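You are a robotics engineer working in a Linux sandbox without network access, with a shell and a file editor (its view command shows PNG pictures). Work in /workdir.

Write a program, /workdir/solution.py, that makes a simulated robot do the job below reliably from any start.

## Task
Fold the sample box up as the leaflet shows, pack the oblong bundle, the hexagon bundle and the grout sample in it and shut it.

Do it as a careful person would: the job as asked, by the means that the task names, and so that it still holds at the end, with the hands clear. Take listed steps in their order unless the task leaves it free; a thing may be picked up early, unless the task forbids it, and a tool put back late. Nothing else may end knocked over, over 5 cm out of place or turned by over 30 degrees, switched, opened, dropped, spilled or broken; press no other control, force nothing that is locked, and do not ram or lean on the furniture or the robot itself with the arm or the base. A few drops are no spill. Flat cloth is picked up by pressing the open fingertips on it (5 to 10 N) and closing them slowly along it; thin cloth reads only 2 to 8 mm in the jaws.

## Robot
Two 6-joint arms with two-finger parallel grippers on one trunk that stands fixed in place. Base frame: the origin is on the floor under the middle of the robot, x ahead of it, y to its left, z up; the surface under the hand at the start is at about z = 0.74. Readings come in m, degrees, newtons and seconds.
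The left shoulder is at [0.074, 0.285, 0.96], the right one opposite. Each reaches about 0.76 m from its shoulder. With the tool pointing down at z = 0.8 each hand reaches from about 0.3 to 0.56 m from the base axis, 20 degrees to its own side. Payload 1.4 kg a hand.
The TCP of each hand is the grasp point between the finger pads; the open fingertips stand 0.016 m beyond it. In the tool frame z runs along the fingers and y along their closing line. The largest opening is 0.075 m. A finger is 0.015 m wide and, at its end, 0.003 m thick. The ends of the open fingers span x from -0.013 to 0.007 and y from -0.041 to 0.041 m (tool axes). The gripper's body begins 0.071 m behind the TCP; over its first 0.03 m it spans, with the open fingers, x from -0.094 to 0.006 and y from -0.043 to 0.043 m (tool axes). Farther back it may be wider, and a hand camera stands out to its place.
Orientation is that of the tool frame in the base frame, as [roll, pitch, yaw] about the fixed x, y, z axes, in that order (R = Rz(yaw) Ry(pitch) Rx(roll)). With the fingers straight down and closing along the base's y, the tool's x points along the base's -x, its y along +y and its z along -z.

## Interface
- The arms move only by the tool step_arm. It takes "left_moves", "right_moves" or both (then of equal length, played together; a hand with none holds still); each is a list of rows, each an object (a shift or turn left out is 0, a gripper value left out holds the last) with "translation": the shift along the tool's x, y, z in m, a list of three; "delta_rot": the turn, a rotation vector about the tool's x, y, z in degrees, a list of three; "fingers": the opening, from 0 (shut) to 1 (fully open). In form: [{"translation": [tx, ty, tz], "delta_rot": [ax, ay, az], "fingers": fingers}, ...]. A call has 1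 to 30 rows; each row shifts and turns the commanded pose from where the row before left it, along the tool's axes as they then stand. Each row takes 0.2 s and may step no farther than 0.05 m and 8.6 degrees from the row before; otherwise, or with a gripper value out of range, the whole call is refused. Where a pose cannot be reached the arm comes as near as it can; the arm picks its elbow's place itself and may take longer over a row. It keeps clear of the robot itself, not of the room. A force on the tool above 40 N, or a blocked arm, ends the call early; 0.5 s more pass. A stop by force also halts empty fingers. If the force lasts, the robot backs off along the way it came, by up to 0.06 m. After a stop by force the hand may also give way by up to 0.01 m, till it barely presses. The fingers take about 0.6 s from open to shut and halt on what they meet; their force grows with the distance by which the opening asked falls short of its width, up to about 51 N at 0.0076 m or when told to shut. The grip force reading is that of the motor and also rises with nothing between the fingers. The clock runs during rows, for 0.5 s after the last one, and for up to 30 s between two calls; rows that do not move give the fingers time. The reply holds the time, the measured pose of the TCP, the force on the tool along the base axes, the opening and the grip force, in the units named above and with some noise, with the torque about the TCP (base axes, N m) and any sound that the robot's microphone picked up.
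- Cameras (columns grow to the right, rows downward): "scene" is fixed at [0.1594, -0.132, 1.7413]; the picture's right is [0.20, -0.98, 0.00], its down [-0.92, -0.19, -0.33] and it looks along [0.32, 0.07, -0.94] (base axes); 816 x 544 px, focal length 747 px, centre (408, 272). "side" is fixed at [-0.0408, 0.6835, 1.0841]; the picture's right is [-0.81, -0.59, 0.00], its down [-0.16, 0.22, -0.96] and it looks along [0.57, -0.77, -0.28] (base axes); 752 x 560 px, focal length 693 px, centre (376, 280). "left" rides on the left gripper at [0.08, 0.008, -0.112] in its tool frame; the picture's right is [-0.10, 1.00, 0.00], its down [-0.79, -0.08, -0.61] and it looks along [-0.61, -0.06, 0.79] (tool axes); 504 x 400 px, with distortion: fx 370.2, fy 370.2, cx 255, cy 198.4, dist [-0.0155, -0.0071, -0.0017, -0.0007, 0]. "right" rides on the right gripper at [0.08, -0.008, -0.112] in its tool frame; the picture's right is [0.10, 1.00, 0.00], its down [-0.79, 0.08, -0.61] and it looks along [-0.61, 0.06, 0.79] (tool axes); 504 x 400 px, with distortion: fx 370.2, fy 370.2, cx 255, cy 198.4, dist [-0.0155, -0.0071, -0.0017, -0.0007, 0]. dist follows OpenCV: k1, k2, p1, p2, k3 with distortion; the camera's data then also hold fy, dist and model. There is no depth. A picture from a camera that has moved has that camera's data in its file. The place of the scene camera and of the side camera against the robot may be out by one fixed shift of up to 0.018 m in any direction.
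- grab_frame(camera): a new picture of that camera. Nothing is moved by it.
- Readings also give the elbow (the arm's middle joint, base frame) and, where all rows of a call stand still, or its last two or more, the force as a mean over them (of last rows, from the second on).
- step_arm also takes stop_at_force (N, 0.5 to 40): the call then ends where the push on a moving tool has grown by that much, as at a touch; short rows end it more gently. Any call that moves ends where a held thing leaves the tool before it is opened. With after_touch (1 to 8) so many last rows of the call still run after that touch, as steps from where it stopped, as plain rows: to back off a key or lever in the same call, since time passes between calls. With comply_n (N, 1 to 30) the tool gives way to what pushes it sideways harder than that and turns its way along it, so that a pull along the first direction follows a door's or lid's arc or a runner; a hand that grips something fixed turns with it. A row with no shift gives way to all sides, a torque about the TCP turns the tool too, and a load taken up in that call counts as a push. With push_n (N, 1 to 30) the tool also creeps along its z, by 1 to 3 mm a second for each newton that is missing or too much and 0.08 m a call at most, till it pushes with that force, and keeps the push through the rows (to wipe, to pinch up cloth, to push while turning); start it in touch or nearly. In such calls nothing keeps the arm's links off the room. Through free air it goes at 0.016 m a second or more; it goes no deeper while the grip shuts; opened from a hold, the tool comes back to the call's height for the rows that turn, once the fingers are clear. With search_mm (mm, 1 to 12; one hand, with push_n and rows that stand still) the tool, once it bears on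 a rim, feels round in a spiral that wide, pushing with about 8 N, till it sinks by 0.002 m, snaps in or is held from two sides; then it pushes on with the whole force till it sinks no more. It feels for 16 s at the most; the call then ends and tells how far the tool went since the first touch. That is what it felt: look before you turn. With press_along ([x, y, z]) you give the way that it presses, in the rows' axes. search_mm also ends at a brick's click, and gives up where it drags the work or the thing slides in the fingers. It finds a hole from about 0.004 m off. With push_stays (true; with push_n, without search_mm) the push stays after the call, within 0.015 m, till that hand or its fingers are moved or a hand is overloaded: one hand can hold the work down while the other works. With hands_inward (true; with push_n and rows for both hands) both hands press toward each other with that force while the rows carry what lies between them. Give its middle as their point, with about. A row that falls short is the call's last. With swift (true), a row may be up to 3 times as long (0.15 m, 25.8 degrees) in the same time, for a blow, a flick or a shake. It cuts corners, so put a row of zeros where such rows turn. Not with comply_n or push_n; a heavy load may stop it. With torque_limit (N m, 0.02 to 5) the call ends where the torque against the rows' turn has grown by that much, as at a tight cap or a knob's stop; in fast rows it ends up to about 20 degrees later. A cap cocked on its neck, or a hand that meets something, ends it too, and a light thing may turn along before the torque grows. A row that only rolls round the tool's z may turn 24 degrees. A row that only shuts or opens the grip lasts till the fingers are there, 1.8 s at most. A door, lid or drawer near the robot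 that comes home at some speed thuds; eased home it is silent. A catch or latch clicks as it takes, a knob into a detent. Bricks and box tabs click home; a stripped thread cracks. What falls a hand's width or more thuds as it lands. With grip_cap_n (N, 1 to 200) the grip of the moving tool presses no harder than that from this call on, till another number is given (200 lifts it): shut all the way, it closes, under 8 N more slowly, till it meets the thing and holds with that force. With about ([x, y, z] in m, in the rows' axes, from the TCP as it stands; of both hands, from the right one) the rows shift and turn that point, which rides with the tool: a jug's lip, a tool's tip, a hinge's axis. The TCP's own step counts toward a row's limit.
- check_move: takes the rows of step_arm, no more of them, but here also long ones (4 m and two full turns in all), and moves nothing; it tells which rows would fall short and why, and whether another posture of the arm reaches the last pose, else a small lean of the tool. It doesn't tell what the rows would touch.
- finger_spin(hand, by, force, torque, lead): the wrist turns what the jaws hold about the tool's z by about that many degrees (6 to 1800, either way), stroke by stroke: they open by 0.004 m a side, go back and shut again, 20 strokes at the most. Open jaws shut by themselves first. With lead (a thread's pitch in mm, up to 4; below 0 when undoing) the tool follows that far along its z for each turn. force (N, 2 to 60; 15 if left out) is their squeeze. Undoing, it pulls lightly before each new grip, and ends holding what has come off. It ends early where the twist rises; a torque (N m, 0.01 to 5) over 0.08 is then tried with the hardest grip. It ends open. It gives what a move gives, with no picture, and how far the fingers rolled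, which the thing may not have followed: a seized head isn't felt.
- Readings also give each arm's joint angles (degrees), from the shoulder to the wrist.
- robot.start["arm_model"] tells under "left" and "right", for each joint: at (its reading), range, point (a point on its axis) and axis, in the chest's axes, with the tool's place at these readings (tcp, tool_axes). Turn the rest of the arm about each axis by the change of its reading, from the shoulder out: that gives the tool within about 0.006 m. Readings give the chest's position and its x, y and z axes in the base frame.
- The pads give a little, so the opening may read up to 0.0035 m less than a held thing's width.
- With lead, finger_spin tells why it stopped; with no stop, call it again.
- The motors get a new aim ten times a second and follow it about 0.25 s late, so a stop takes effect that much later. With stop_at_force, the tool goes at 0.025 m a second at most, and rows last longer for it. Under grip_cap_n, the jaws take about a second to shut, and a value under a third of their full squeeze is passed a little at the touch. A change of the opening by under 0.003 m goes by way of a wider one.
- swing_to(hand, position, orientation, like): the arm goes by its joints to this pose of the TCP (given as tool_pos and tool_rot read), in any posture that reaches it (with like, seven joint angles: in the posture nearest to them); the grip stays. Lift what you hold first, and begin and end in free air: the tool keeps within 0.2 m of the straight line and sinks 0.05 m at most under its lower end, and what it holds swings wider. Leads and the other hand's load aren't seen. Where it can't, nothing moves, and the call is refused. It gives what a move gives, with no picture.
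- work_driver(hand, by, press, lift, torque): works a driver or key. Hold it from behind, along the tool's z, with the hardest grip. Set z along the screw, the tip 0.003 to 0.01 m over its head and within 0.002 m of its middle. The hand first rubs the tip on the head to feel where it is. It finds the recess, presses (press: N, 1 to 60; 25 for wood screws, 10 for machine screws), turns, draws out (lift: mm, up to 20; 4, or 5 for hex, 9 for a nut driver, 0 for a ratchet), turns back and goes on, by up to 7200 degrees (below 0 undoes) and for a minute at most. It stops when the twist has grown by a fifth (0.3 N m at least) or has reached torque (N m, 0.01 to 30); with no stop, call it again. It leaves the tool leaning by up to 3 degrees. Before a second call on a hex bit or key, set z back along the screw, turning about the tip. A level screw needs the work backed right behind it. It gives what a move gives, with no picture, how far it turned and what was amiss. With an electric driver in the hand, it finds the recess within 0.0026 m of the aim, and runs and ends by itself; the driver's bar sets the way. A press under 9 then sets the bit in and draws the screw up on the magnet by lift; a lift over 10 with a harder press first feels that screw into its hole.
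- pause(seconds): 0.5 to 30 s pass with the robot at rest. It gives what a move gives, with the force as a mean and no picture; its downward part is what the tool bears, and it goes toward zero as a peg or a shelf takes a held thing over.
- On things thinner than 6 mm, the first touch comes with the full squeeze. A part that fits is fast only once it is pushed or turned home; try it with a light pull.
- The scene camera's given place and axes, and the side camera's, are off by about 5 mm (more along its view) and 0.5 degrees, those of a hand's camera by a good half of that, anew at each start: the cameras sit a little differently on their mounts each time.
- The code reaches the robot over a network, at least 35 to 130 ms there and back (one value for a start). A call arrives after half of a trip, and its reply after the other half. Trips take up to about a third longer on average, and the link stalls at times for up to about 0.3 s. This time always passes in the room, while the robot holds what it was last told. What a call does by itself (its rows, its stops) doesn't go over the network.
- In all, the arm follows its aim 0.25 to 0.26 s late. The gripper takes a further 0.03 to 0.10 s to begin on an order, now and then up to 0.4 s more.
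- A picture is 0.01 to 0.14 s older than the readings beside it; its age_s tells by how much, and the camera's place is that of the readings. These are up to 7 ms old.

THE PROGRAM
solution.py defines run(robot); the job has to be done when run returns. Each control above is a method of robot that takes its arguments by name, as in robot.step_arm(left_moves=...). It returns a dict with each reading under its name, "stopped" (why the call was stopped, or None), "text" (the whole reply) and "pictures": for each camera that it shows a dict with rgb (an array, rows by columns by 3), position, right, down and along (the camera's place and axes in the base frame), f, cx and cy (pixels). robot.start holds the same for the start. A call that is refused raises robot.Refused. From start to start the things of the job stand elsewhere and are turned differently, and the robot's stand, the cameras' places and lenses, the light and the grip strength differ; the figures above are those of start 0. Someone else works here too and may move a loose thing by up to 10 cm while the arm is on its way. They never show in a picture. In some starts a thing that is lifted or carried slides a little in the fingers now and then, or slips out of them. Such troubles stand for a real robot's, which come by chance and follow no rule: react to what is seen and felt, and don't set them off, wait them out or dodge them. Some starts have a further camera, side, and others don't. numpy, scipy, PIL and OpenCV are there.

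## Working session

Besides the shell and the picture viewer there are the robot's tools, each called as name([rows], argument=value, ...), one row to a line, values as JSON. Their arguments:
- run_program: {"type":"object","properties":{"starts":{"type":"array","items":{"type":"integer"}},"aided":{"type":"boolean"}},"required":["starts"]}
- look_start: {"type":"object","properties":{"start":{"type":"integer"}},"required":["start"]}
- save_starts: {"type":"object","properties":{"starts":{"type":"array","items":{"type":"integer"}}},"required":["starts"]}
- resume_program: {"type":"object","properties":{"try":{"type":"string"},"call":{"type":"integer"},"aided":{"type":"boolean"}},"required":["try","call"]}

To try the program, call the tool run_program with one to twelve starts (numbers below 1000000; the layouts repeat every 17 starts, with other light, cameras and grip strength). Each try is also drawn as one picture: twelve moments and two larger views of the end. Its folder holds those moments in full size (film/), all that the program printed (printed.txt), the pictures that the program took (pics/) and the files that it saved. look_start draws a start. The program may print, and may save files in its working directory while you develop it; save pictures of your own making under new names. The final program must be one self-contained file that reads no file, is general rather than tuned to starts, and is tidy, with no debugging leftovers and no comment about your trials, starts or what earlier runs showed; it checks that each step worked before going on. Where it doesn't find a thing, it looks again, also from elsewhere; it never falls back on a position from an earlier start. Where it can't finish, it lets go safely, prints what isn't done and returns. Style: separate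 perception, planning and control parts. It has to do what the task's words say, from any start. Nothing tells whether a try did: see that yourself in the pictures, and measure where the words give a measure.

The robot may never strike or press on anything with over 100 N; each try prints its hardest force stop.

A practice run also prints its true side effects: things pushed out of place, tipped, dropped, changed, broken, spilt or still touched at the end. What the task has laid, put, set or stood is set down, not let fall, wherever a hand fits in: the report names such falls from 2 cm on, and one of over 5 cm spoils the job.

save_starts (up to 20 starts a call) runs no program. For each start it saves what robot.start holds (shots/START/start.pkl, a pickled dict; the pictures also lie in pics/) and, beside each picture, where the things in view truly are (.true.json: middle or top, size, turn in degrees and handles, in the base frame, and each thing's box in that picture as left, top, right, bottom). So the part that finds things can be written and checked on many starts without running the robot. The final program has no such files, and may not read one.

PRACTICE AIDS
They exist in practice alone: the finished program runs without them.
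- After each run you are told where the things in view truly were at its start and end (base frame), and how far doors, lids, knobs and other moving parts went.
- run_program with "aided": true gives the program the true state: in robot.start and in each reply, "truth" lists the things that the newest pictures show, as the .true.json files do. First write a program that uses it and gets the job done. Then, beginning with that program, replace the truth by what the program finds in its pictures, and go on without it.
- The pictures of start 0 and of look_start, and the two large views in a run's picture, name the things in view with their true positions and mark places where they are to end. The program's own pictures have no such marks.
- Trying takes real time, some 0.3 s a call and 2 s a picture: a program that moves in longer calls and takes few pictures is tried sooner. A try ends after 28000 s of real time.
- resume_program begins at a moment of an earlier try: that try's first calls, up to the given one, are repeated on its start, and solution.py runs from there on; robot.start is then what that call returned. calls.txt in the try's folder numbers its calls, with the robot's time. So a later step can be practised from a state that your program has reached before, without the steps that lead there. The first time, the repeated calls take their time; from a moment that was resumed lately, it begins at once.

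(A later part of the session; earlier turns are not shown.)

```bash
cd /workdir; cat dev/job.py
```

```text
# ----------------------------------------------------------------------------- the job

class Trouble(Exception):
    """A piece of work went wrong; the hands are to back off before anything else is tried."""


class Surprise(Trouble):
    """Before anything was touched, things turned out to be other than planned."""


class Failure(Exception):
    """The job can't be finished."""


def other(hand):
    return HANDS[hand == "left"]


class Job:
    def __init__(self, robot):
        self.rig = Rig(robot)
        self.belief, self.random = self.rig.belief, np.random.default_rng(1)
        self.eye = np.array(robot.start["pictures"]["scene"]["position"])
        self.things, self.packed, self.loads, self.gripping = {}, {}, {}, set()
        self.table, self.leaflet, self.whim, self.amiss = None, None, 0, 0.0

    def scene(self):
        box = self.belief.box()
        things = {**self.things, **{name: box @ frame for name, frame in self.packed.items()}}
        scene = Scene(self.belief.arms, self.eye, self.table, self.leaflet, things, box, self.belief.angles(), self.whim,
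                      self.rig.bumps)
        return scene.but(loads=dict(self.loads))

    def asking(self):
        """The scene for a plan that is to be carried out: the robot is asked whether its arms may come so near each other."""

        def allows(worker, holder):
            ways = {worker.hand: [*worker.commands[:1]] * (len(holder.commands) - 1) + [*worker.commands],
                    holder.hand: [*holder.commands] + [*holder.commands[-1:]] * (len(worker.commands) - 1)}
            return not self.rig.objects_to({hand: self.belief.box() @ np.array(way) for hand, way in ways.items()}, 10)

        return self.scene().but(allows=allows)

    def ensure(self, what, done, act, creases=(), tries=5):
        """Do a piece of work on these creases until it is seen to be done, going another way after each try that failed."""
        self.rig.bumps = 0
        for self.whim in range(tries):
            try:
                if done():
                    return
                act()
            except Surprise as surprise:
                print("%s: %s" % (what, surprise))
                self.review()
            except Trouble as trouble:
                print("%s: %s" % (what, trouble))
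                self.get_clear()
                self.belief.loosen("box", [8, 8, 2])
                for crease in {*self.belief.springy(), *creases}:
                    self.belief.loosen(crease, 20 if crease in creases else 3)
                self.inspect()
        if not done():
            raise Failure(what)

    def get_clear(self):
        """Put down what is carried, let go of what is held, and take the hands up."""
        for hand in list(self.loads):
            self.set_down(hand)
        for hand in list(self.gripping):
            self.back_off(hand)
        for apart in (0, 0.03, 0.05, 0.05):
            stop = self.back_off(*HANDS, apart=apart)
            if self.rig.unsure and not stop:
                self.rig.regain()
            if not stop and not self.rig.unsure:
                break

    def set_down(self, hand):
        """Lower what a hand carries straight down till it stands, and let it go."""
        tool, load = self.rig.tool(hand), self.loads.pop(hand)
        balls = carried(tool[None], load)[0]
        down = raised(tool, TABLE - (balls[:, 2] - balls[:, 3]).min())
        self.rig.move(0.04, {"stop_at_force": 12}, **{hand: Step(down, -3 * Z)})
        self.back_off(hand)

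    # -- looking

    def survey(self):
        """Find the cameras' true places, the blank, the table and the leaflet; with the hands aside, if need be."""
        pictures = self.rig.robot.start["pictures"]
        for aside in (None, (0.27, 0.3, 1.05), (0.25, 0.42, 1.0)):
            if aside:
                self.rig.move(**{h: pose(aim(-Z, -X), aside * np.array([1, np.sign(BASES[h][1]), 1])) for h in HANDS})
            views = [self.view(camera, None if aside else pictures[camera]) for camera in ("scene", *HANDS)]
            if not aside:
                for view in views[1:]:
                    fit_fingers(self.belief, view, OPEN)
            share, box = find_blank(self.belief, views[0])
            self.belief.reset("box", stand_of(box) * [1000, 1000, 1], [15, 15, 2])
            borne = [fit_box(self.belief, view)[0] for view in views]
            self.report("survey %.2f %s" % (share, borne), 0, None, None)
            if share > 0.4 and borne[0] > 60:
                self.table, self.leaflet = find_site(self.belief, views)
                if self.leaflet is not None:
                    return
        raise Failure("finding the blank and the leaflet")

    def view(self, camera, picture=None):
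        view, box = self.rig.view(camera, picture), self.belief.box()
        arms = [balls[0] for name, hand in self.rig.hands.items() for tool in [self.rig.tool(name)[None]]
                for balls in (hand_balls(tool, hand.width), arm_balls(hand.arm.inverse(tool)[2]))]
        things = [carried((box @ frame)[None], thing_balls(name))[0] for name, frame in self.packed.items()]
        things += [carried(self.rig.tool(hand)[None], load)[0] for hand, load in self.loads.items()]
        things += [carried(frame[None], thing_balls(name))[0] for name, frame in self.things.items() if is_inside(box, frame)]
        view.leave_out(self.belief.camera(view), np.vstack(arms), np.vstack([np.zeros((0, 4)), *things]) + [0, 0, 0, 0.005])
        return view

    def look(self, *hands):
        """Bring the belief about the box up to date from these hands' cameras and the scene camera."""
        self.amiss = follow_box(self.belief, [self.view(camera) for camera in (*hands, "scene")])

    def review(self):
        if self.amiss > 1 or self.belief.unsure(5):
            self.inspect()

    def inspect(self):
        """Look at the box from afar with both hands' cameras, and from other sides while some of it stays unclear."""
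        tried = []
        for _ in range(3):
            middles = np.array([corners.mean(0) for corners in self.belief.shape()])
            unsure = middles[EDGES.family(self.belief.unsure(5))]
            target = apply(self.belief.box(), np.vstack([middles[:1], unsure if len(unsure) else middles]).mean(0))
            scene, goals, avoid = self.scene(), {}, None
            for hand in HANDS[::1 if target[1] > 0 else -1]:
                watch = plan_watch(scene, hand, self.belief.mount(hand), target, self.rig.tool(hand), avoid, tried)
                if watch is not None:
                    goals[hand], avoid = watch, scene.balls(hand, watch[None], OPEN)[0]
            tried += goals.values()
            try:
                self.travel(dict.fromkeys(goals, OPEN), **goals)
            except Trouble as trouble:
                print("looking at the box: %s" % trouble)
                self.get_clear()
            self.look(*HANDS)
            if self.amiss <= 1 and not self.belief.unsure(5):
                return
        for crease in self.belief.unsure(5):
            self.belief.reset(crease, self.belief.angle(crease), 4.9)

    def spot(self, view, name, around=None, reach=0.45):
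        """Find a thing in a view, near a place or anywhere, also on top of another. Tells whether it was seen."""
        around = np.array([0.5, -0.1, TABLE + ITEMS[name][2] / 2]) if around is None else around
        score, frame = find_thing(self.belief, view, name, around, reach)
        self.trace_thing(view, name, score, frame)
        expected = reach < 0.1 and np.linalg.norm(frame[:2, 3] - around[:2]) < 0.015
        if score < (0.3 if expected else PLAINLY_SEEN[name]) or self.scene().on_table(frame[:3, 3]) < -0.01:
            return False
        height = self.scene().resting_height(name, frame[:3, 3])
        if not expected and abs(height - frame[2, 3]) > 0.01:
            score, frame = find_thing(self.belief, view, name, np.array([*frame[:2, 3], height]), 0.03)
            if score < 0.7:
                return False
        if name in self.things:
            turned = rotvec(frame[:3, :3] @ self.things[name][:3, :3].T)[2]
            frame[:3, :3] = turn(Z, 0 if name == "grout sample" else wrap(2 * turned) / 2) @ self.things[name][:3, :3]
        self.things[name] = frame
        return True

    def search(self, *names):
        """Look for things from above and, if need be, with a hand's camera from one place after another."""
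        for target in (None, (0.45, -0.25), (0.3, -0.1), (0.58, -0.15), (0.4, -0.42), (0.55, 0.05), (0.3, 0.15), (0.6, -0.4), (0.4, 0.4)):
            missing = [name for name in names if name not in self.things and name not in self.packed]
            if not missing:
                return
            hand = "right" if target is None or target[1] < 0.1 else "left"
            if target is not None:
                balls = self.scene().balls(other(hand), self.rig.tool(other(hand))[None], OPEN)[0]
                watch = plan_watch(self.scene(), hand, self.belief.mount(hand), np.array([*target, TABLE]), self.rig.tool(hand), balls)
                if watch is None:
                    continue
                self.travel({hand: OPEN}, **{hand: watch})
            for camera in (hand, "scene", other(hand)):
                view = missing and self.rig.view(camera)
                missing = [name for name in missing if not self.spot(view, name)]
        if missing:
            raise Trouble("the " + missing[0] + " is not to be seen")

    # -- moving

    def step(self, tool, force=NONE, width=None, at=(0, 0, TIP)):
        """A step given in the box frame."""
        box = self.belief.box()
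        return Step(box @ tool, box[:3, :3] @ force, at, None if width is None else width / OPEN)

    def move(self, speed, options=None, **ways):
        stop = self.rig.move(speed, options, **ways)
        if stop:
            raise Trouble("a move was stopped: " + stop)

    def travel(self, widths, **goals):
        """Take the hands through free air to these poses in the base frame, with these openings."""
        for hand in set(goals) - set(self.loads):
            scene = self.scene()
            if min(scene.room(hand, scene.balls(hand, self.rig.tool(hand)[None], self.rig.hands[hand].width))) < 0.004:
                if self.back_off(hand, least=0.035):
                    raise Trouble("the hand is not free")
        now = {h: self.rig.tool(h) for h in HANDS}
        opened = {h: max(widths.get(h, 0), self.rig.hands[h].width) for h in HANDS}
        ways = next((ways for ways in plan_travel(self.scene(), now, goals, opened, self.random) if not self.rig.objects_to(ways)), None)
        if ways is None:
            raise Trouble("no free way")
        self.move(0.22, **{h: [Step(T, fingers=widths[h] / OPEN if h in widths else None) for T in way]
                           for h, way in ways.items()})
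        for hand in goals:
            self.rig.learn_friction(hand)

    def go_alone(self, option, width, target):
        """One hand goes to where its work begins; the other gets out of the way and watches."""
        idle, box = other(option.hand), self.belief.box()
        watch = plan_watch(self.scene(), idle, self.belief.mount(idle), apply(box, target), self.rig.tool(idle), option.sweeps)
        if watch is None:
            raise Trouble("no place for the idle hand")
        self.travel({option.hand: width, idle: OPEN}, **{option.hand: box @ option.keys[0], idle: watch})
        self.confirm(idle, option.hand)

    def confirm(self, *hands):
        """Look again before touching the box: the plan holds only if it still stands about as it did."""
        stand, shape = stand_of(self.belief.box()), np.vstack(self.belief.shape())
        self.look(*hands)
        if self.amiss > 4:
            raise Surprise("the box does not look as it should")
        if np.linalg.norm((stand_of(self.belief.box()) - stand) * [1, 1, 0.002]) > 0.025:
            raise Surprise("the box is not where it was")
        if np.linalg.norm(np.vstack(self.belief.shape()) - shape, axis=1).max() > 0.016:
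            raise Surprise("the box is not bent as it seemed")

    def expect(self, angles, spread):
        for crease, angle in angles.items():
            self.belief.reset(crease, angle, spread)

    def back_off(self, *hands, least=0.025, apart=0.0):
        """Ease off and rise, straight up or so far away from the other hand."""
        ways, tools = {}, {hand: self.rig.tool(hand) for hand in HANDS}
        up = max(least, *(TABLE + HOVER - apply(tools[hand], [0, 0, TIP])[2] for hand in hands))
        for hand in hands:
            away = unit((apply(tools[hand], -0.1 * Z) - apply(tools[other(hand)], -0.1 * Z)) * [1, 1, 0] + 0.2 * BASES[hand] * Y)
            eased = Step(tools[hand], fingers=min(self.rig.hands[hand].width / OPEN + 0.3, 1) if hand in self.gripping else None)
            ways[hand] = [eased] * 3 + [Step(shifted(tools[hand], up * Z * (tools[hand][2, 3] < 1.05) + apart * away))]
        self.gripping -= set(hands)
        return self.rig.move(0.12, {"grip_cap_n": 200}, **ways)

    # -- folding

    def lift(self, crease):
        """Stand across the crease, nip the flat panel's cut edge and roll it up, so that a finger fits under it."""
        fold, (cost, option, rolled) = FOLDS[crease], plan_lift(self.scene(), crease)
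        self.report("lift %s %d" % (crease, rolled), cost, option, None)
        if option is None:
            raise Trouble("no way to lift the " + crease)
        hand, level = option.hand, turn(np.cross(fold.outward, Z), 3) @ option.keys[1][:3, :3]
        inner = np.array([0, -np.sign(level[:, 1] @ fold.outward) * OPEN / 2, TIP])

        def stand(roll, width, press=0.0, up=0.0, asked=None, spread=0.0):
            tool = straddling(level, fold.outward, option.made_of + up * Z, roll, width)
            return self.step(tool, -press * Z, asked, inner * [1, width / OPEN * (1 - 2 * spread), 1])

        def nip(press):
            self.move(0.03, **{hand: [stand(-3, OPEN, up=-0.003), stand(-3, OPEN, press, spread=0.2)]})
            self.gripping.add(hand)
            self.move(0.03, {"grip_cap_n": 0.6 * rolled}, **{hand: [stand(-3, 0.069, press, asked=0.048, spread=0.2)] * 6})
            self.move(0.1, **{hand: [stand(fold.roll, 0.066, min(press, rolled))] * 3})
            self.check("rolled")
            caught = self.rig.hands[hand].width > 0.0495 and self.rig.hands[hand].squeeze > 2.5
            if caught:
                self.rig.wait(3)
            self.move(0.1, {"grip_cap_n": 200}, **{hand: [stand(fold.roll, 0.066, 10, asked=OPEN), stand(fold.roll, OPEN)]})
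            self.gripping.discard(hand)
            return caught

        self.go_alone(option, OPEN, fold.edge)
        self.move(0.12, **{hand: stand(-3, OPEN, up=0.014)})
        self.look(hand)
        press = min(NIP_PRESS, rolled + 5)
        for nips in range(4):
            self.move(0.12, **{hand: stand(-3, OPEN, up=0.014)})
            self.rig.settle(hand)
< truncated lines 289-458 >
...    self.open_off(worker.hand)
        self.expect({"back": 18, "lid": 2, "flap": self.belief.angle("flap")}, 5.5)
        self.let_go(worker, holder)
        self.inspect()

    def fold_back(self):
        """Fold the back wall up; an ear that stands out stops it, so after a vain try such ears are turned in again."""
        for ear in ("near back ear", "far back ear"):
            if self.whim and self.belief.angle("back") < 22 and self.belief.angle(ear) < 85:
                self.turn_ear(ear)
        self.fold("back", 82, 8)

    def raise_lid(self):
        """Push the lid up from behind till it stays standing."""
        self.arrange("shut", shutting_cost, 1.8)
        fold, (cost, worker) = FOLDS["back"], plan_raise(self.scene())
        self.report("raise", cost, worker, None)
        if worker is None:
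            raise Trouble("no way to raise the lid")
        self.go_alone(worker, 0.0, 0.1 * Y)
        axes, place, now = worker.keys[1][None, :3, :3], np.array([worker.made_of]), self.belief.angles()
        at = lambda state, force=NONE: self.step(tool_poses(axes, fold.tips(axes, state, place, fold.depth))[0], force)
        steps = [at(state, fold.push(state, now["back"], 90)) for state in raising_states(now, 5)]
        self.come_beside(worker, None, steps[0], fold.berth(now)[0] * fold.outward)
        self.drive(worker, None, steps, X, 0.015, 12)
        self.check("over")
        self.rig.wait(6)
        self.stroke(0.08, worker, None, [at({**now, "back": back, "lid": lid}) for back, lid in ((78, 33), (62, 24), (48, 12))])
        self.back_off(worker.hand, least=0.05)
        self.expect(RAISED, 7)
        self.belief.loosen("box", [4, 4, 1.5])
        self.inspect()

    def tuck(self):
        """Pull the lid over, tuck its flap in behind the front wall and press the lid home; the flap's spring keeps it shut."""
        self.arrange("shut", lambda scene: plan_tuck(scene)[0], 2.0)
        cost, worker, holder = plan_tuck(self.asking())
        self.report("tuck", cost, worker, holder)
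        if worker is None:
            raise Trouble("no way to shut the lid")
        self.go_alone(worker, OPEN, 0.03 * Z)
        level, place = worker.made_of
        stages, rear = tuck_stations(level[None], np.array([place]), self.belief.angles()), np.sign(level[1, 1])

        def steps(stations, finger):
            return [self.step(tools[0], force, width, (0, finger * width / 2, TIP)) for tools, width, force, _ in stations]

        pull = steps(stages[0], rear)
        self.stroke(0.08, worker, None, [Step(shifted(pull[0].tool, self.belief.box()[:3, :3] @ [0, 0.006, up])) for up in (0.04, 0)])
        self.drive(worker, None, pull, X, 0.015, 10)
        self.expect({name: stages[0][-1][3][name] for name in LOWERED}, 3)
        self.belief.loosen("box", [3, 3, 1])
        self.check("over")
        self.travel({holder.hand: 0.0}, **{holder.hand: self.belief.box() @ holder.keys[0]})
        self.look(holder.hand, worker.hand)
        if self.amiss > 2.5:
            raise Trouble("the lid did not come over as it should")
        self.move(0.1, **{holder.hand: self.step(holder.keys[1])})
        self.move(0.03, **{holder.hand: self.step(holder.keys[2])})
        if stages[1]:
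            tuck = steps(stages[1], -rear)
            self.stroke(0.05, worker, holder, tuck[:1])
            self.drive(worker, holder, tuck, X, 0.007, 16)
            self.check("tucked")
        press = steps(stages[2], rear)
        self.stroke(0.04, worker, holder, press[:1])
        self.drive(worker, holder, press, X, 0.008, 14, -2 * Z)
        self.check("pressed")
        self.rig.wait(10)
        self.back_off(worker.hand, least=0.11)
        self.stroke(0.05, holder, None, [self.step(holder.keys[1])])
        self.back_off(holder.hand, least=0.09)
        self.expect({"back": 88, "lid": 94}, 4)
        self.expect({"flap": 86}, SURE)
        self.belief.loosen("box", [4, 4, 1.5])
        self.inspect()

    def shut(self):
        angle = self.belief.angle
        if angle("back") < 38 or angle("back") + angle("lid") < 60:
            self.raise_lid()
        if angle("back") < 30 or angle("back") + angle("lid") < 52:
            raise Trouble("the lid does not stay up")
        self.tuck()

    def arrange(self, work, cost_of, good):
        """Slide the box to where this piece of work can be done, unless it can be done where it stands."""
        for _ in range(2):
            stand = plan_stand(self.scene(), work, cost_of, good)
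            if stand is None:
                return
            goal = standing(stand)[0]
            for _ in range(3):
                if self.slide(goal) == 1:
                    break
            good += 1.5

    def slide(self, far_goal):
        """Take the box by a standing wall and slide it toward this pose; tells what share of the way one grip served for."""
        for share in (1, 0.6, 0.35):
            goal = blend(self.belief.box(), far_goal, share)
            cost, option = plan_slide(self.scene(), goal)
            if option is not None:
                break
        else:
            raise Trouble("no way to slide the box")
        self.report("slide %s %s" % (stand_of(goal) * [100, 100, 1], share), cost, option, None)
        self.go_alone(option, JAWS, option.keys[1][:3, 3])
        self.shut_on(option)
        box, hand = self.belief.box(), option.hand
        held = inv(box) @ self.rig.hands[hand].last.tool
        self.move(0.08, **{hand: [blend(box, goal, share) @ held for share in np.linspace(0, 1, 9)[1:]]})
        self.belief.get("box")[:] += [*(1000 * (goal - box)[:2, 3]), rotvec(goal[:3, :3] @ box[:3, :3].T)[2]]
        self.open_off(hand)
        self.belief.loosen("box", [5, 5, 2])
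        self.look(hand, other(hand))
        self.review()
        return share

    def shut_on(self, option):
        """Come down over a standing panel with the jaws ajar and shut them on it."""
        hand, (above, around, held) = option.hand, option.keys[:3]
        self.move(0.08, **{hand: [self.step(above), self.step(around)]})
        self.rig.settle(hand, within=0.002)
        self.gripping.add(hand)
        self.move(0.05, {"grip_cap_n": 30}, **{hand: [self.step(around, width=self.rig.hands[hand].width)] + [self.step(held, width=0.0)] * 4})
        self.check("pinched")
        if self.rig.hands[hand].width < 0.001:
            raise Trouble("the card is not between the fingers")

    def open_off(self, hand, back=0.04):
        last = self.rig.hands[hand].last
        opened = Step(last.tool, fingers=0.022 / OPEN)
        self.move(0.1, {"grip_cap_n": 200}, **{hand: [Step(last.tool), opened, opened, opened, Step(last.tool @ pose(p=-back * Z))]})
        self.gripping.discard(hand)

    def roll_front(self):
        """Press the inner wall over the ears, and nip it down against the front wall till its tabs click."""
        self.arrange("roll", lambda scene: plan_roll(scene)[0], 1.0)
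        cost, worker, holder = plan_roll(self.asking())
        self.report("roll", cost, worker, holder)
        if worker is None:
            raise Trouble("no way to reach the front wall")
        level, place = worker.made_of
        stations = roll_stations(level[None], np.array([place]), self.belief.angles())
        self.take_hold(worker, holder, stations[0][1])
        steps = [self.step(tools[0], force, width, (0, np.sign(level[1, 1]) * width / 2, TIP))
                 for tools, width, force, _ in stations]
        self.come_beside(worker, holder, steps[0], -0.014 * Y)
        clicks = self.rig.clicks
        self.drive(worker, holder, steps[:-2], X, 0.009, 20)
        self.check("tucked")
        nipped = steps[-1].tool
        self.gripping.add(worker.hand)
        self.stroke(0.06, worker, holder, [Step(nipped, -3 * Z, fingers=0.0105 / OPEN)] * 3)
        self.check("closed")
        ridge = bearing(level[None], np.array([place]))[0]
        self.stroke(0.06, worker, holder, [self.step(raised(ridge, 0.008), -2 * Z, at=RAIL)])
        for press in (19, 24, 24, 27, 24, 27):
            for load, width in ((press, 0.0105), (press, 0), (4, 0)):
                if self.rig.clicks < clicks + 2 and (load > 4 or self.rig.hands[worker.hand].width > 0.009):
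                    self.stroke(0.04, worker, holder, [self.step(ridge, -load * Z, width, RAIL)] * 3, lax=True)
                    self.check("borne" if width else "squeezed")
        self.expect(*((LATCHED, 3) if self.rig.clicks > clicks else (dict(zip(CHAIN, (50, 33, 70))), 12)))
        self.stroke(0.08, worker, holder, [Step(self.rig.hands[worker.hand].last.tool, fingers=0.03 / OPEN)] * 3)
        self.gripping.discard(worker.hand)
        self.let_go(worker, holder)
        self.inspect()

    def lock_front(self):
        """With its tabs in their slots, the front wall holds its ears and the sides square."""
        square = {**LATCHED, "near": 90, "far": 90, "near front ear": 88, "far front ear": 88}
        self.expect(square, 1)
        self.belief.locked.update(square)

    # -- the loose things

    def carry(self, name, plan):
        """Pick a thing up and set it down as planned."""
        cost, pick, put = plan
        self.report("carry " + name, cost, None, None)
        if pick is None:
            del self.things[name]
            raise Trouble("no way to carry it")
        hand, planned, size = pick.hand, self.things[name], ITEMS[name][1]
        pick.sweeps = np.vstack([pick.balls, put.balls])
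        self.go_alone(pick, OPEN, NONE)
        if not self.spot(self.rig.view(hand), name, planned[:3, 3], 0.06):
            del self.things[name]
            raise Surprise("it is not where it was")
        change = inv(planned) @ self.things[name]
        if np.linalg.norm(change[:3, 3] * [1, 1, 3]) > 0.035 or abs(rotvec(change[:3, :3])[2]) > 15:
            raise Surprise("it has been moved")
        tool = self.things.pop(name) @ pick.made_of
        self.move(0.12, **{hand: [drawn_back(tool), blend(drawn_back(tool), tool, 0.6)]})
        self.move(0.05, **{hand: tool})
        self.rig.settle(hand, within=0.002)
        self.gripping.add(hand)
        self.move(0.1, {"grip_cap_n": 200}, **{hand: [Step(tool, fingers=0.0)] * 5})
        self.check("taken")
        self.feel_thing(hand, size)
        self.loads[hand] = carried(inv(pick.made_of)[None], thing_balls(name))[0]
        self.move(0.1, **{hand: drawn_back(tool)})
        self.feel_thing(hand, size)
        self.travel({}, **{hand: self.belief.box() @ put.keys[0]})
        self.feel_thing(hand, size)
        self.look(hand, other(hand))
        self.move(0.1, **{hand: self.step(put.keys[0])})
        self.rig.settle(hand, within=0.002)
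        self.move(0.06, **{hand: self.step(raised(put.keys[2], 0.012))})
        self.rig.settle(hand, within=0.002)
        down = self.step(put.keys[2], -3 * Z)
        self.move(0.03, **{hand: [self.step(raised(put.keys[2], -0.002)), down]})
        self.check("put")
        ajar = Step(down.tool, fingers=(size + 0.01) / OPEN)
        self.move(0.08, **{hand: [ajar] * 4 + [self.step(raised(put.keys[2], HOVER))]})
        self.gripping.discard(hand)
        del self.loads[hand]
        self.things[name] = self.belief.box() @ put.made_of
        return hand

    def feel_thing(self, hand, size):
        if abs(self.rig.hands[hand].width - size + 0.001) > 0.0045:
            raise Trouble("it is not between the fingers")

    def in_the_way(self, parked):
        """The things that lie on others or, if there are none, those that lie where the box is to be folded."""
        stacked = [name for name, frame in self.things.items() if frame[2, 3] > TABLE + ITEMS[name][2] / 2 + 0.012]
        return stacked or [name for name, frame in self.things.items()
                           if name not in parked and np.linalg.norm(frame[:2, 3] - WORK_MIDDLE) < 0.35]

    def clear_room(self):
        """Move the things aside that are in the way."""
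        parked = set()

        def park():
            self.search(*ITEMS)
            plans = {name: plan_parking(self.scene(), name) for name in self.in_the_way(parked)}
            name = min(plans, key=lambda name: plans[name][0], default=None)
            if name is None or plans[name][1] is None:
                parked.update(ITEMS)
            else:
                self.carry(name, plans[name])
                parked.add(name)

        self.ensure("moving the samples aside", lambda: len(parked) == len(ITEMS), park, tries=10)

    def pack(self, name):
        self.search(name)
        plan = plan_packing(self.scene(), name)
        if plan[0] > 2.5:
            self.arrange("pack", lambda scene: plan_parking(scene, name, 0.3)[0], 9)
            self.carry(name, plan_parking(self.scene(), name, 0.3))
            self.arrange("pack", lambda scene: plan_packing(scene, name)[0], 1.5)
            plan = plan_packing(self.scene(), name)
        hand = self.carry(name, plan)
        put = self.things.pop(name)
        if not any(self.spot(self.rig.view(camera), name, put[:3, 3], 0.05) for camera in (hand, "scene", other(hand))):
            self.inspect()
            self.search(name)
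        if is_inside(self.belief.box(), self.things[name]):
            self.packed[name] = inv(self.belief.box()) @ self.things.pop(name)

    # -- the whole job

    def do_all(self):
        angle, sides = self.belief.angle, ("near", "far")
        self.survey()
        self.clear_room()
        for side in sorted(sides, key=lambda side: folding_cost(self.scene(), side, 162)):
            self.ensure("the %s side" % side, lambda: angle(side) > 81.5, lambda: self.fold(side, 162, 10, 18), FOLDS[side].family, 6)
        self.ensure("the front wall's edge", lambda: not is_flat(self.belief.angles(), "front"), lambda: self.raise_edge("front"), ["inner"])
        for ear in 2 * [side + end for end in (" front ear", " back ear") for side in sides]:
            self.ensure("the " + ear, lambda: angle(ear) > 76, lambda: self.turn_ear(ear), [ear])
        self.ensure("the front wall", lambda: angle("front") > 24, lambda: self.fold("front", 72, 0), CHAIN)
        self.ensure("the inner wall", lambda: sum(map(angle, CHAIN)) > 255, self.roll_front, CHAIN)
        self.lock_front()
        for wing in ("far wing", "near wing"):
            self.ensure("the " + wing, lambda: angle(wing) > 88, lambda: self.fold(wing, 162, 8, 14), [wing])
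        self.ensure("the flap", lambda: angle("flap") > 46, lambda: self.fold("flap", 112, 5, 16), ["flap"])
        self.ensure("lifting the lid", lambda: angle("back") + 0.7 * angle("lid") > 11, self.lift_lid, LID_CHAIN)
        self.ensure("the back wall", lambda: angle("back") > 28, self.fold_back, LID_CHAIN)
        for name in ITEMS:
            self.ensure("packing the " + name, lambda: name in self.packed, lambda: self.pack(name), tries=6)
        self.ensure("shutting the lid", lambda: angle("back") + angle("lid") > 166 and self.amiss < 2, self.shut, LID_CHAIN)
```

```bash
cd /workdir; sed -n 205,530p dev/plan.py
```

```text
        if best[1] is None or scene.allows(*best[1:]):
            return best
        for option in best[1:]:
            option.cost += 0.5
    return np.inf, None, None


# ----------------------------------------------------------------------------- planning: folds

HOVER, JAWS, HOLD_PRESS, ROLL_PRESS, NIP_PRESS = 0.085, 0.03, 18.0, 26.0, 27.0
_up = np.arange(0, 60, 1.5)
_thick = 2.3 + 0.16 * _up + 0.21 * np.maximum(_up - 28, 0)
SHUT_FINGERS = np.vstack([np.column_stack([x, side * y, -_up]) for side in (-1, 1)
                          for x, y in ((6.3 + 0.04 * _up, _thick), (-6 - 0.78 * _up, 2.3 + 0.06 * _up))]) / 1000
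LEANS = orientations((0, 8, 16, 24, 32, 40))
HOLDS = orientations((0, 12, 24, 36, 45), 12)


def tilt_of(axes):
    return np.degrees(np.arccos(np.clip(-axes[..., 2, 2], -1, 1)))


def leading(axes, way, up):
    """The point of the shut fingers, so far above their lowest, that lies farthest along this way."""
    points = np.einsum("nij,mj->nmi", axes, SHUT_FINGERS)
    height = points[..., 2] - points[..., 2].min(1, keepdims=True)
    pick = np.where(np.abs(height - up) < 0.0016, points @ way, -1).argmax(1)
    return points[np.arange(len(axes)), pick]


class Fold:
    """A panel that is pushed round or pinched near a place on its free edge."""

    def __init__(self, crease, panel, edge, outward, places, depth=0.014, roll=29):
        self.crease, self.panel, self.places, self.depth, self.roll = crease, panel, places, depth, roll
        self.edge, self.outward = np.array([*edge, 0.0]), np.array([*outward, 0.0])
        self.along = np.abs(np.cross(self.outward, Z))
        self.family = [n for n, carried in zip(PANELS, EDGES.carried_by[crease]) if carried]

    def states(self, now, over, count):
        """The creases as the panel is pushed round; those between it and the pushed edge give a little."""
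        start, between = now[self.crease], self.family[1:self.family.index(self.panel) + 1]
        return [{**now, self.crease: x, **{name: now[name] + 11 * min((x - start) / 15, 1) for name in between}}
                for x in np.linspace(start, over, count)]

    def corner(self, angles, place):
        return apply(panel_frames(angles)[self.panel], self.edge + np.multiply.outer(place, self.along))

    def berth(self, angles):
        """How far outside the edge the fingers come down, and from how high: the lid's flap may hang over it."""
        edge = self.corner(angles, 0.0)
        end = FOLDS["flap"].corner(angles, 0.0) if self.panel == "lid" else edge
        return 0.011 + 1.3 * max((end - edge) @ self.outward + 0.006 * (self.panel == "lid"), 0), max(end[2] + 0.025, HOVER)

    def at_edge(self, axes, angles, place, depth):
        """Fingertip places that bring the fingers' side against the edge, with their end this far below it."""
        corner = self.corner(angles, place)
        return corner - (1 - self.along) * leading(axes, -self.outward, min(depth, max(corner[..., 2].min() - 0.001, 0)))

    def on_face(self, axes, angles, place, depth, tips=None):
        """Fingertip places that touch the outer face; or, for given places, how deep they would sink into it."""
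        frame, ring = panel_frames(angles)[self.panel], PANELS[self.panel][3]
        spot = self.edge - depth * self.outward + np.multiply.outer(place, self.along) if tips is None else \
            apply(inv(frame), tips)
        points = np.einsum("nij,mj->nmi", frame[:3, :3].T @ axes, SHUT_FINGERS) + spot[:, None]
        over = ((points[..., :2] > ring.min(0) + 0.001) & (points[..., :2] < ring.max(0) - 0.001)).all(2)
        over &= (points - self.edge) @ self.outward < -0.001
        sunk = np.where(over, points[..., 2], -1).max(1)
        return apply(frame, spot - sunk[:, None] * Z) if tips is None else sunk

    def tips(self, axes, angles, place, depth):
        """Fingertip places that touch the panel without sliding on it as it turns."""
        face = self.on_face(axes, angles, place, depth)
        if (panel_frames(angles)[self.panel][:3, :3] @ self.outward) @ self.outward < -0.2:
            return face
        edge = self.at_edge(axes, angles, place, depth)
        return np.where((self.on_face(axes, angles, place, depth, edge) > 0.001)[:, None], face, edge)

    def normal(self, angles):
        return panel_frames(angles)[self.panel][:3, 2]

    def ramp(self, axes):
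        """By how many degrees the fingers' leading side slopes up under a low edge."""
        low, high = (leading(axes, -self.outward, up) for up in (0.006, 0.02))
        return np.degrees(np.arctan2((high - low) @ self.outward, 0.014))

    def push(self, angles, rest, ramp):
        """The force that holds the panel at these angles, no steeper than friction on the fingers allows."""
        way, steepest = self.normal(angles), np.radians(ramp + 20)
        if way[2] > np.sin(steepest):
            way = np.sin(steepest) * Z - np.cos(steepest) * self.outward
        frames, (_, point, axis, _) = panel_frames(angles), PANELS[self.crease]
        arm = apply(frames[self.panel], self.edge - self.depth / 2 * self.outward) - apply(frames[self.crease], [*point, 0])
        lever = np.cross(arm, way) @ frames[self.crease][:3, :3] @ axis
        return way * crease_moment(self.crease, angles[self.crease], rest) / max(lever, 0.02)


FOLDS = {"flap": Fold("flap", "flap", (0, FLAP_END), (0, 1), (-0.045, 0, 0.045)),
         "front": Fold("front", "inner", (0, INNER_END), (0, -1), (-0.015, 0.015), 0.016, 34),
         "back": Fold("back", "lid", (0, FLAP_V + CARD / 2), (0, 1), (-0.05, 0, 0.05), 0.022)}
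for _side, _s in (("near", -1), ("far", 1)):
    FOLDS[_side] = Fold(_side, _side, (_s * (HALF_U + WALL), 0), (_s, 0), (-0.055, 0, 0.055), 0.016)
    _name = _side + " wing"
    FOLDS[_name] = Fold(_name, _name, (_s * WING_END, 0), (_s, 0), (0.2, 0.225, 0.248), 0.012)
    for _name, _t in ((_side + " front ear", -1), (_side + " back ear", 1)):
        FOLDS[_name] = Fold(_name, _name, (_s * 0.141, 0), (_s, 0), (_t * 0.108, _t * 0.116))


def holders(scene, spots, states, workers):
    """Ways for the workers' other hand to press the box onto the table at one of these places."""
    hands = [hand for hand in HANDS if any(worker.hand != hand for worker in workers)]
    spots = at_height(spots, CARD)
    spots = spots[scene.on_table(apply(scene.box, spots)) > 0.02]
    axes, tips = np.repeat(HOLDS, len(spots), 0), np.tile(spots, (len(HOLDS), 1))
    lowest = np.repeat(np.einsum("nj,mj->nm", HOLDS[:, 2], SHUT_FINGERS).min(1), len(spots))
    down = tool_poses(axes, tips - lowest[:, None] * Z)
    keys = np.stack([raised(down, HOVER)] + [down] * len(states), 1)
    checks = [(0, None, ())] + [(0, angles, ("table",)) for angles in states]
    found = options(scene, keys, checks, (tilt_of(axes) / 45) ** 2, tips, hands, count=90, tried=320, presses=[(-1, HOLD_PRESS)])
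    for option in found:
        strained = scene.arms[option.hand].strained(scene.box @ option.keys[1:2], -HOLD_PRESS * Z)
        option.commands = np.array([option.keys[0], option.keys[1], inv(scene.box) @ strained[0]])
        option.balls = np.vstack([option.balls[:2 * len(option.balls) // len(checks)],
                                  scene.balls(option.hand, strained, 0)[0, FINGER_BALLS:]])
    return found


def straddling(axes, outward, inner_tips, roll, width):
    """Open hands across a crease, rolled inward about the fingertip that stands inside it."""
    axes = turn(np.cross(outward, Z), roll) @ axes
    inner = -np.sign(axes[..., 1] @ outward)[..., None] * axes[..., 1] * width / 2 + TIP * axes[..., 2]
    return tool_poses(axes, inner_tips + 0.0062 * np.abs(axes[..., 2:, 0]) * Z - inner, (0, 0, 0))


def plan_lift(scene, crease):
    """A hand that stands across the panel's crease, nips its cut edge and rolls it up, and how hard it can press then.
    The nip holds best where the fingertip's square corner is its lowest and meets the edge first."""
    fold = FOLDS[crease]
    stances = [(s, yaw, lean) for s in (-1, 1) for yaw in (8, 2, 15) for lean in (7, 13, 19, 25, 31, 0)]
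    level = np.array([aim(-Z, s * fold.along - np.tan(np.radians(yaw)) * fold.outward) @ turn(Y, -lean) for s, yaw, lean in stances])
    places = np.linspace(fold.places[0], fold.places[-1], 5)
    axes = np.repeat(level, len(places), 0)
    tips = fold.edge + (0.006 - OPEN) * fold.outward + np.outer(np.tile(places, len(level)), fold.along) + CARD * Z
    keys = np.stack([straddling(axes, fold.outward, tips, roll, OPEN) for roll in (-3, -3, fold.roll / 2, fold.roll)], 1)
    keys[:, 0, 2, 3] += HOVER
    cost = np.repeat([(lean / 30) ** 2 + abs(yaw - 8) / 20 + 1.8 * (lean <= 0) for _, yaw, lean in stances], len(places))
    cost += shortfall(scene.on_table(apply(scene.box, tips)), 0.015, 0.03)
    checks = [(OPEN, None, ())] + [(OPEN, None, ["table", *fold.family])] * 3
    best = (np.inf, None, 0)
    for rolled, dearer in ((NIP_PRESS, 0), (22, 1), (18, 2.2)):
        if dearer < best[0]:
            presses = [(1, min(NIP_PRESS, rolled + 5) - 1), (-1, rolled - 1)]
            best = min(best, (*best_alone(options(scene, keys, checks, cost + dearer, tips, count=1, presses=presses)), rolled),
                       key=lambda plan: plan[0])
    return best


def grid(us, vs):
    return np.array([(u, v) for u in us for v in vs])


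def pushers(scene, fold, states):
    """Shut hands that push a panel through these states."""
    cost = (tilt_of(LEANS) / 45) ** 2 + shortfall(fold.ramp(LEANS), -12, 14)
    leans, cost = LEANS[np.isfinite(cost)], cost[np.isfinite(cost)]
    axes, place = np.repeat(leans, len(fold.places), 0), np.tile(fold.places, len(leans))
    tips = np.stack([fold.tips(axes, state, place, fold.depth) for state in states], 1)
    outside, above = fold.berth(states[0])
    start = tips[:, 0] + outside * fold.outward
    keys = tool_poses(axes[:, None], np.concatenate([start[:, None], start[:, None], tips], 1))
    keys[:, 0, 2, 3] += np.maximum(above - start[:, 2], 0.04)
    checks = [(0, None, ())] + [(0, state, ["table", *fold.family]) for state in states[:1] + states]
    return options(scene, keys, checks, np.repeat(cost, len(fold.places)), place)


def plan_fold(scene, crease, states):
    """A worker that pushes the panel through these states, and a holder."""
    fold = FOLDS[crease]
    workers = pushers(scene, fold, states)
    if "wing" in crease or crease == "flap":
        spots = grid((-0.048, -0.02, 0.02, 0.048), (0.178, 0.2, 0.225))
    else:
        spots = grid((-0.05, -0.025, 0, 0.025, 0.05), (-0.042, -0.03) if crease == "back" else (-0.055, -0.025, 0, 0.03, 0.06))
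    spots = spots[((at_height(spots, 0) - fold.edge) @ fold.outward > -0.18) | (crease in ("front", "back"))]
    held = holders(scene, spots, [states[0], states[len(states) // 2], states[-1]], workers)
    return best_pair(scene, workers, held, lambda worker, holder: 2 * float(
        shortfall(-abs(holder.made_of @ fold.along - worker.made_of), -0.065, -0.01)))


def is_flat(angles, crease, least=0.0115):
    """Whether a panel's edge lies too low for a finger to get under it."""
    return FOLDS[crease].corner(angles, 0.0)[2] < least


def folding_cost(scene, crease, over):
    lift = plan_lift(scene, crease)[0] if is_flat(scene.angles, crease) else 0.0
    lifted = {**scene.angles, crease: max(scene.angles[crease], 14)}
    return lift + plan_fold(scene, crease, FOLDS[crease].states(lifted, over, 5))[0] if np.isfinite(lift) else lift


def pinching(axes, frame, spot):
    """Tool poses that hold a panel's spot between the fingertips, with these axes in the flat blank."""
    return frame @ tool_poses(axes, spot + CARD / 2 * Z)


def plan_pinch(scene, crease, states, jaws=JAWS, twist=np.eye(4), shifts=(), pitches=range(-36, 37, 9), count=12):
    """Hands that come down over a standing panel, perhaps askew, and hold it through these states or shifts of the box."""
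    fold, depth = FOLDS[crease], 0.02
    grips = np.array([aim(-fold.outward, s * fold.along) @ turn(Y, pitch) for s in (-1, 1) for pitch in pitches])
    axes, place = np.repeat(grips, len(fold.places), 0), np.tile(fold.places, len(grips))
    spots = fold.edge - depth * fold.outward + np.outer(place, fold.along)
    first, *frames = [panel_frames({**scene.angles, **state})[fold.panel] for state in [{}] + states]
    keys = np.stack([pinching(axes, first @ twist, spots + out * fold.outward) for out in (depth + 0.025, 0)] +
                    [pinching(axes, frame, spots) for frame in frames + [shift @ first for shift in shifts]], 1)
    met = [crease] + [name for name in fold.family if scene.angles[name] < 20]
    checks = [(jaws, None, ()), (jaws, None, met)] + [(CARD, state, met) for state in states]
    checks += [(JAWS, None, PANELS)] * len(shifts)
    return options(scene, keys, checks, (axes[:, :, 2] @ fold.along) ** 2, list(zip(axes, spots)), count=count)


def ear_states(ear, first, goal, count):
    """An ear swings round while its side leans out enough to keep it off the floor."""
    return [{ear: angle, PANELS[ear][0]: 87} for angle in np.linspace(first, goal, count)]


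def plan_ear(scene, ear):
    """A worker that pinches an ear and turns it, a holder, how far ahead of the ear the jaws start, and their goal."""
    fold, best = FOLDS[ear], (np.inf, None, None, 0, 0)
    spots = grid((-0.05, 0, 0.05), (-0.165, -0.11, -0.055, 0, 0.055, 0.11, 0.165))
    for goal, lead in [(150, 0), (150, 22), (150, 44)] + [(110, 0)] * (scene.angles[ear] < 40):
        dearer = lead / 60 + (150 - goal) / 14
        states = ear_states(ear, scene.angles[ear] + lead, goal, 5)
        twist = about(fold.edge + np.mean(fold.places) * fold.along + CARD / 2 * Z, PANELS[ear][2], lead)
        workers = plan_pinch(scene, ear, states, ear_jaws(lead), twist, pitches=range(-20, 21, 5))
        if workers and workers[0].cost + dearer < best[0]:
            cost, worker, holder = best_pair(scene, workers, holders(scene, spots, states[::2], workers), lambda worker, holder: float(
                shortfall(-np.linalg.norm(holder.made_of[:2] - worker.keys[4][:2, 3]), -0.35, -0.15)))
            best = min(best, (cost + dearer, worker, holder, lead, goal), key=lambda plan: plan[0])
    return best


def ear_jaws(lead):
    return JAWS + 0.0007 * lead


def plan_slide(scene, goal):
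    """A hand that pinches a standing wall and slides the box to this pose."""
    shifts = [inv(scene.box) @ blend(scene.box, goal, share) for share in (0.5, 1)]
    return best_alone(option for wall in ("near", "far") if scene.angles[wall] > 55
                      for option in plan_pinch(scene, wall, [{}], shifts=shifts, count=1))


def lifting_states(now, count):
    """The lid is lifted by its flap, which opens a little so that the hand need not lean so far."""
    return [{**now, "back": now["back"] + (52 - now["back"]) * share, "lid": now["lid"] + 10 * min(3 * share, 1),
             "flap": now["flap"] - 6 * share} for share in np.linspace(0, 1, count)]


def plan_lid_lift(scene):
    """A worker that pinches the flap and lifts the lid by it, and a holder."""
    states = lifting_states(scene.angles, 3)
    workers = plan_pinch(scene, "flap", states)
    return best_pair(scene, workers, holders(scene, grid((-0.04, 0, 0.04), (-0.02, 0.015, 0.05)), states[::2], workers),
                     lambda worker, holder: 6 * (0.05 - holder.made_of[1]))


RAISED, LOWERED = {"back": 56, "lid": 24}, {"back": 90, "lid": 58}
TUCK_REACH, TUCK_GRIP, TUCKED = 0.033, 0.028, 116


def raising_states(now, count):
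    """The back wall comes upright, and the lid is bent on till it will stay standing."""
    first = FOLDS["back"].states(now, 90, count)
    return first + [{**first[-1], "lid": angle} for angle in np.linspace(first[-1]["lid"], 40, count)[1:]]


def plan_raise(scene):
    return best_alone(pushers(scene, FOLDS["back"], raising_states(scene.angles, 2)))


def tuck_stations(level, place, start):
    """Three lists of stations (poses, opening, force, creases) for an open hand astride the flap's crease: its rear finger
    pulls the lid over, its fore finger bends the flap in behind the front wall, and the rear one presses the lid home."""

    def station(angles, fore=None, bending=False):
        state = {**start, **angles}
        frames = panel_frames(state)
        corner, rear = apply(frames["lid"], [(0, FLAP_V, 0), (0, FLAP_V - TUCK_REACH, 0)])
        rear[1], force = max(rear[1], corner[1]), 1.4 * frames["lid"][:3, 2]
        if bending:
            fore = apply(frames["flap"], [0, FLAP_V + TUCK_GRIP, 0])
            force = force + 0.6 * frames["flap"][:3, 2] * crease_moment("flap", state["flap"], start["flap"]) / TUCK_GRIP
        line = OPEN * Y if fore is None else rear - fore
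        width, lean = np.linalg.norm(line), np.degrees(np.arctan2(line[2], line[1]))
        return straddling(level, -Y, rear + np.outer(place, X), -lean, width), width, force, state

    tucked = start["lid"] > 74 and start["back"] > 74
    press = [station({"back": 90, "lid": lid, "flap": 92}, np.array([0, v, z])) for lid, v, z in
             ((80, -0.085, 0.061), (85, -0.1, 0.062), (91, -0.1, 0.056))]
    if tucked:
        return [station({}), station({"back": 89})], [], press
    bent = max(start["lid"], min(start["lid"] + 6, LOWERED["lid"]))
    pull = [station({"back": start["back"] + share * (90 - start["back"]), "lid": start["lid"] + share * (bent - start["lid"])})
            for share in np.linspace(0, 1, 5)]
    pull += [station({"back": 90, "lid": lid}) for lid in np.linspace(bent, LOWERED["lid"], 5)[1:]]
    tuck = [station({**LOWERED, "flap": flap}, bending=True) for flap in np.linspace(start["flap"] - 8, TUCKED, 6)]
    return pull, tuck + [station({"back": 90, "lid": lid, "flap": TUCKED}, bending=True) for lid in (65, 72, 78)], press


def plan_tuck(scene):
    """A worker that shuts the lid with its flap tucked in, and a holder that backs the box meanwhile."""
    stances = [(s, pitch, place) for s in (-1, 1) for pitch in range(-28, 29, 7) for place in (-0.03, 0, 0.03)]
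    level = np.array([aim(-Z, s * X) @ turn(Y, pitch) for s, pitch, _ in stances])
    place = np.array([place for *_, place in stances])
    pull, tuck, press = tuck_stations(level, place, scene.angles)
    stations = [pull[0], pull[0], pull[len(pull) // 2], pull[-1], (tuck or press)[-1], press[-1]]
    keys = np.stack([tools for tools, *_ in stations], 1)
    keys[:, :2, :3, 3] += [(0, 0.006, 0.065), (0, 0.006, 0)]
    checks = [(OPEN, None, ())] + [(width, state, ("lid", "flap", "near wing", "far wing", *CHAIN)) for _, width, _, state in stations[1:]]
    workers = options(scene, keys, checks, (tilt_of(level) / 50) ** 2 + 6 * np.abs(place), list(zip(level, place)))
    for worker in workers:
        worker.commands, worker.balls = worker.keys[3:], worker.balls[len(worker.balls) // 2:]
    wall, lowered = Fold("back", "back", (0, LID_V), (0, 1), (-0.03, 0, 0.03)), scene.but(angles={**scene.angles, **LOWERED})
    axes, place = np.repeat(HOLDS, len(wall.places), 0), np.tile(wall.places, len(HOLDS))
    against = tool_poses(axes, wall.on_face(axes, lowered.angles, place, 0.016))
    apart = shifted(against, 0.014 * Y)
```

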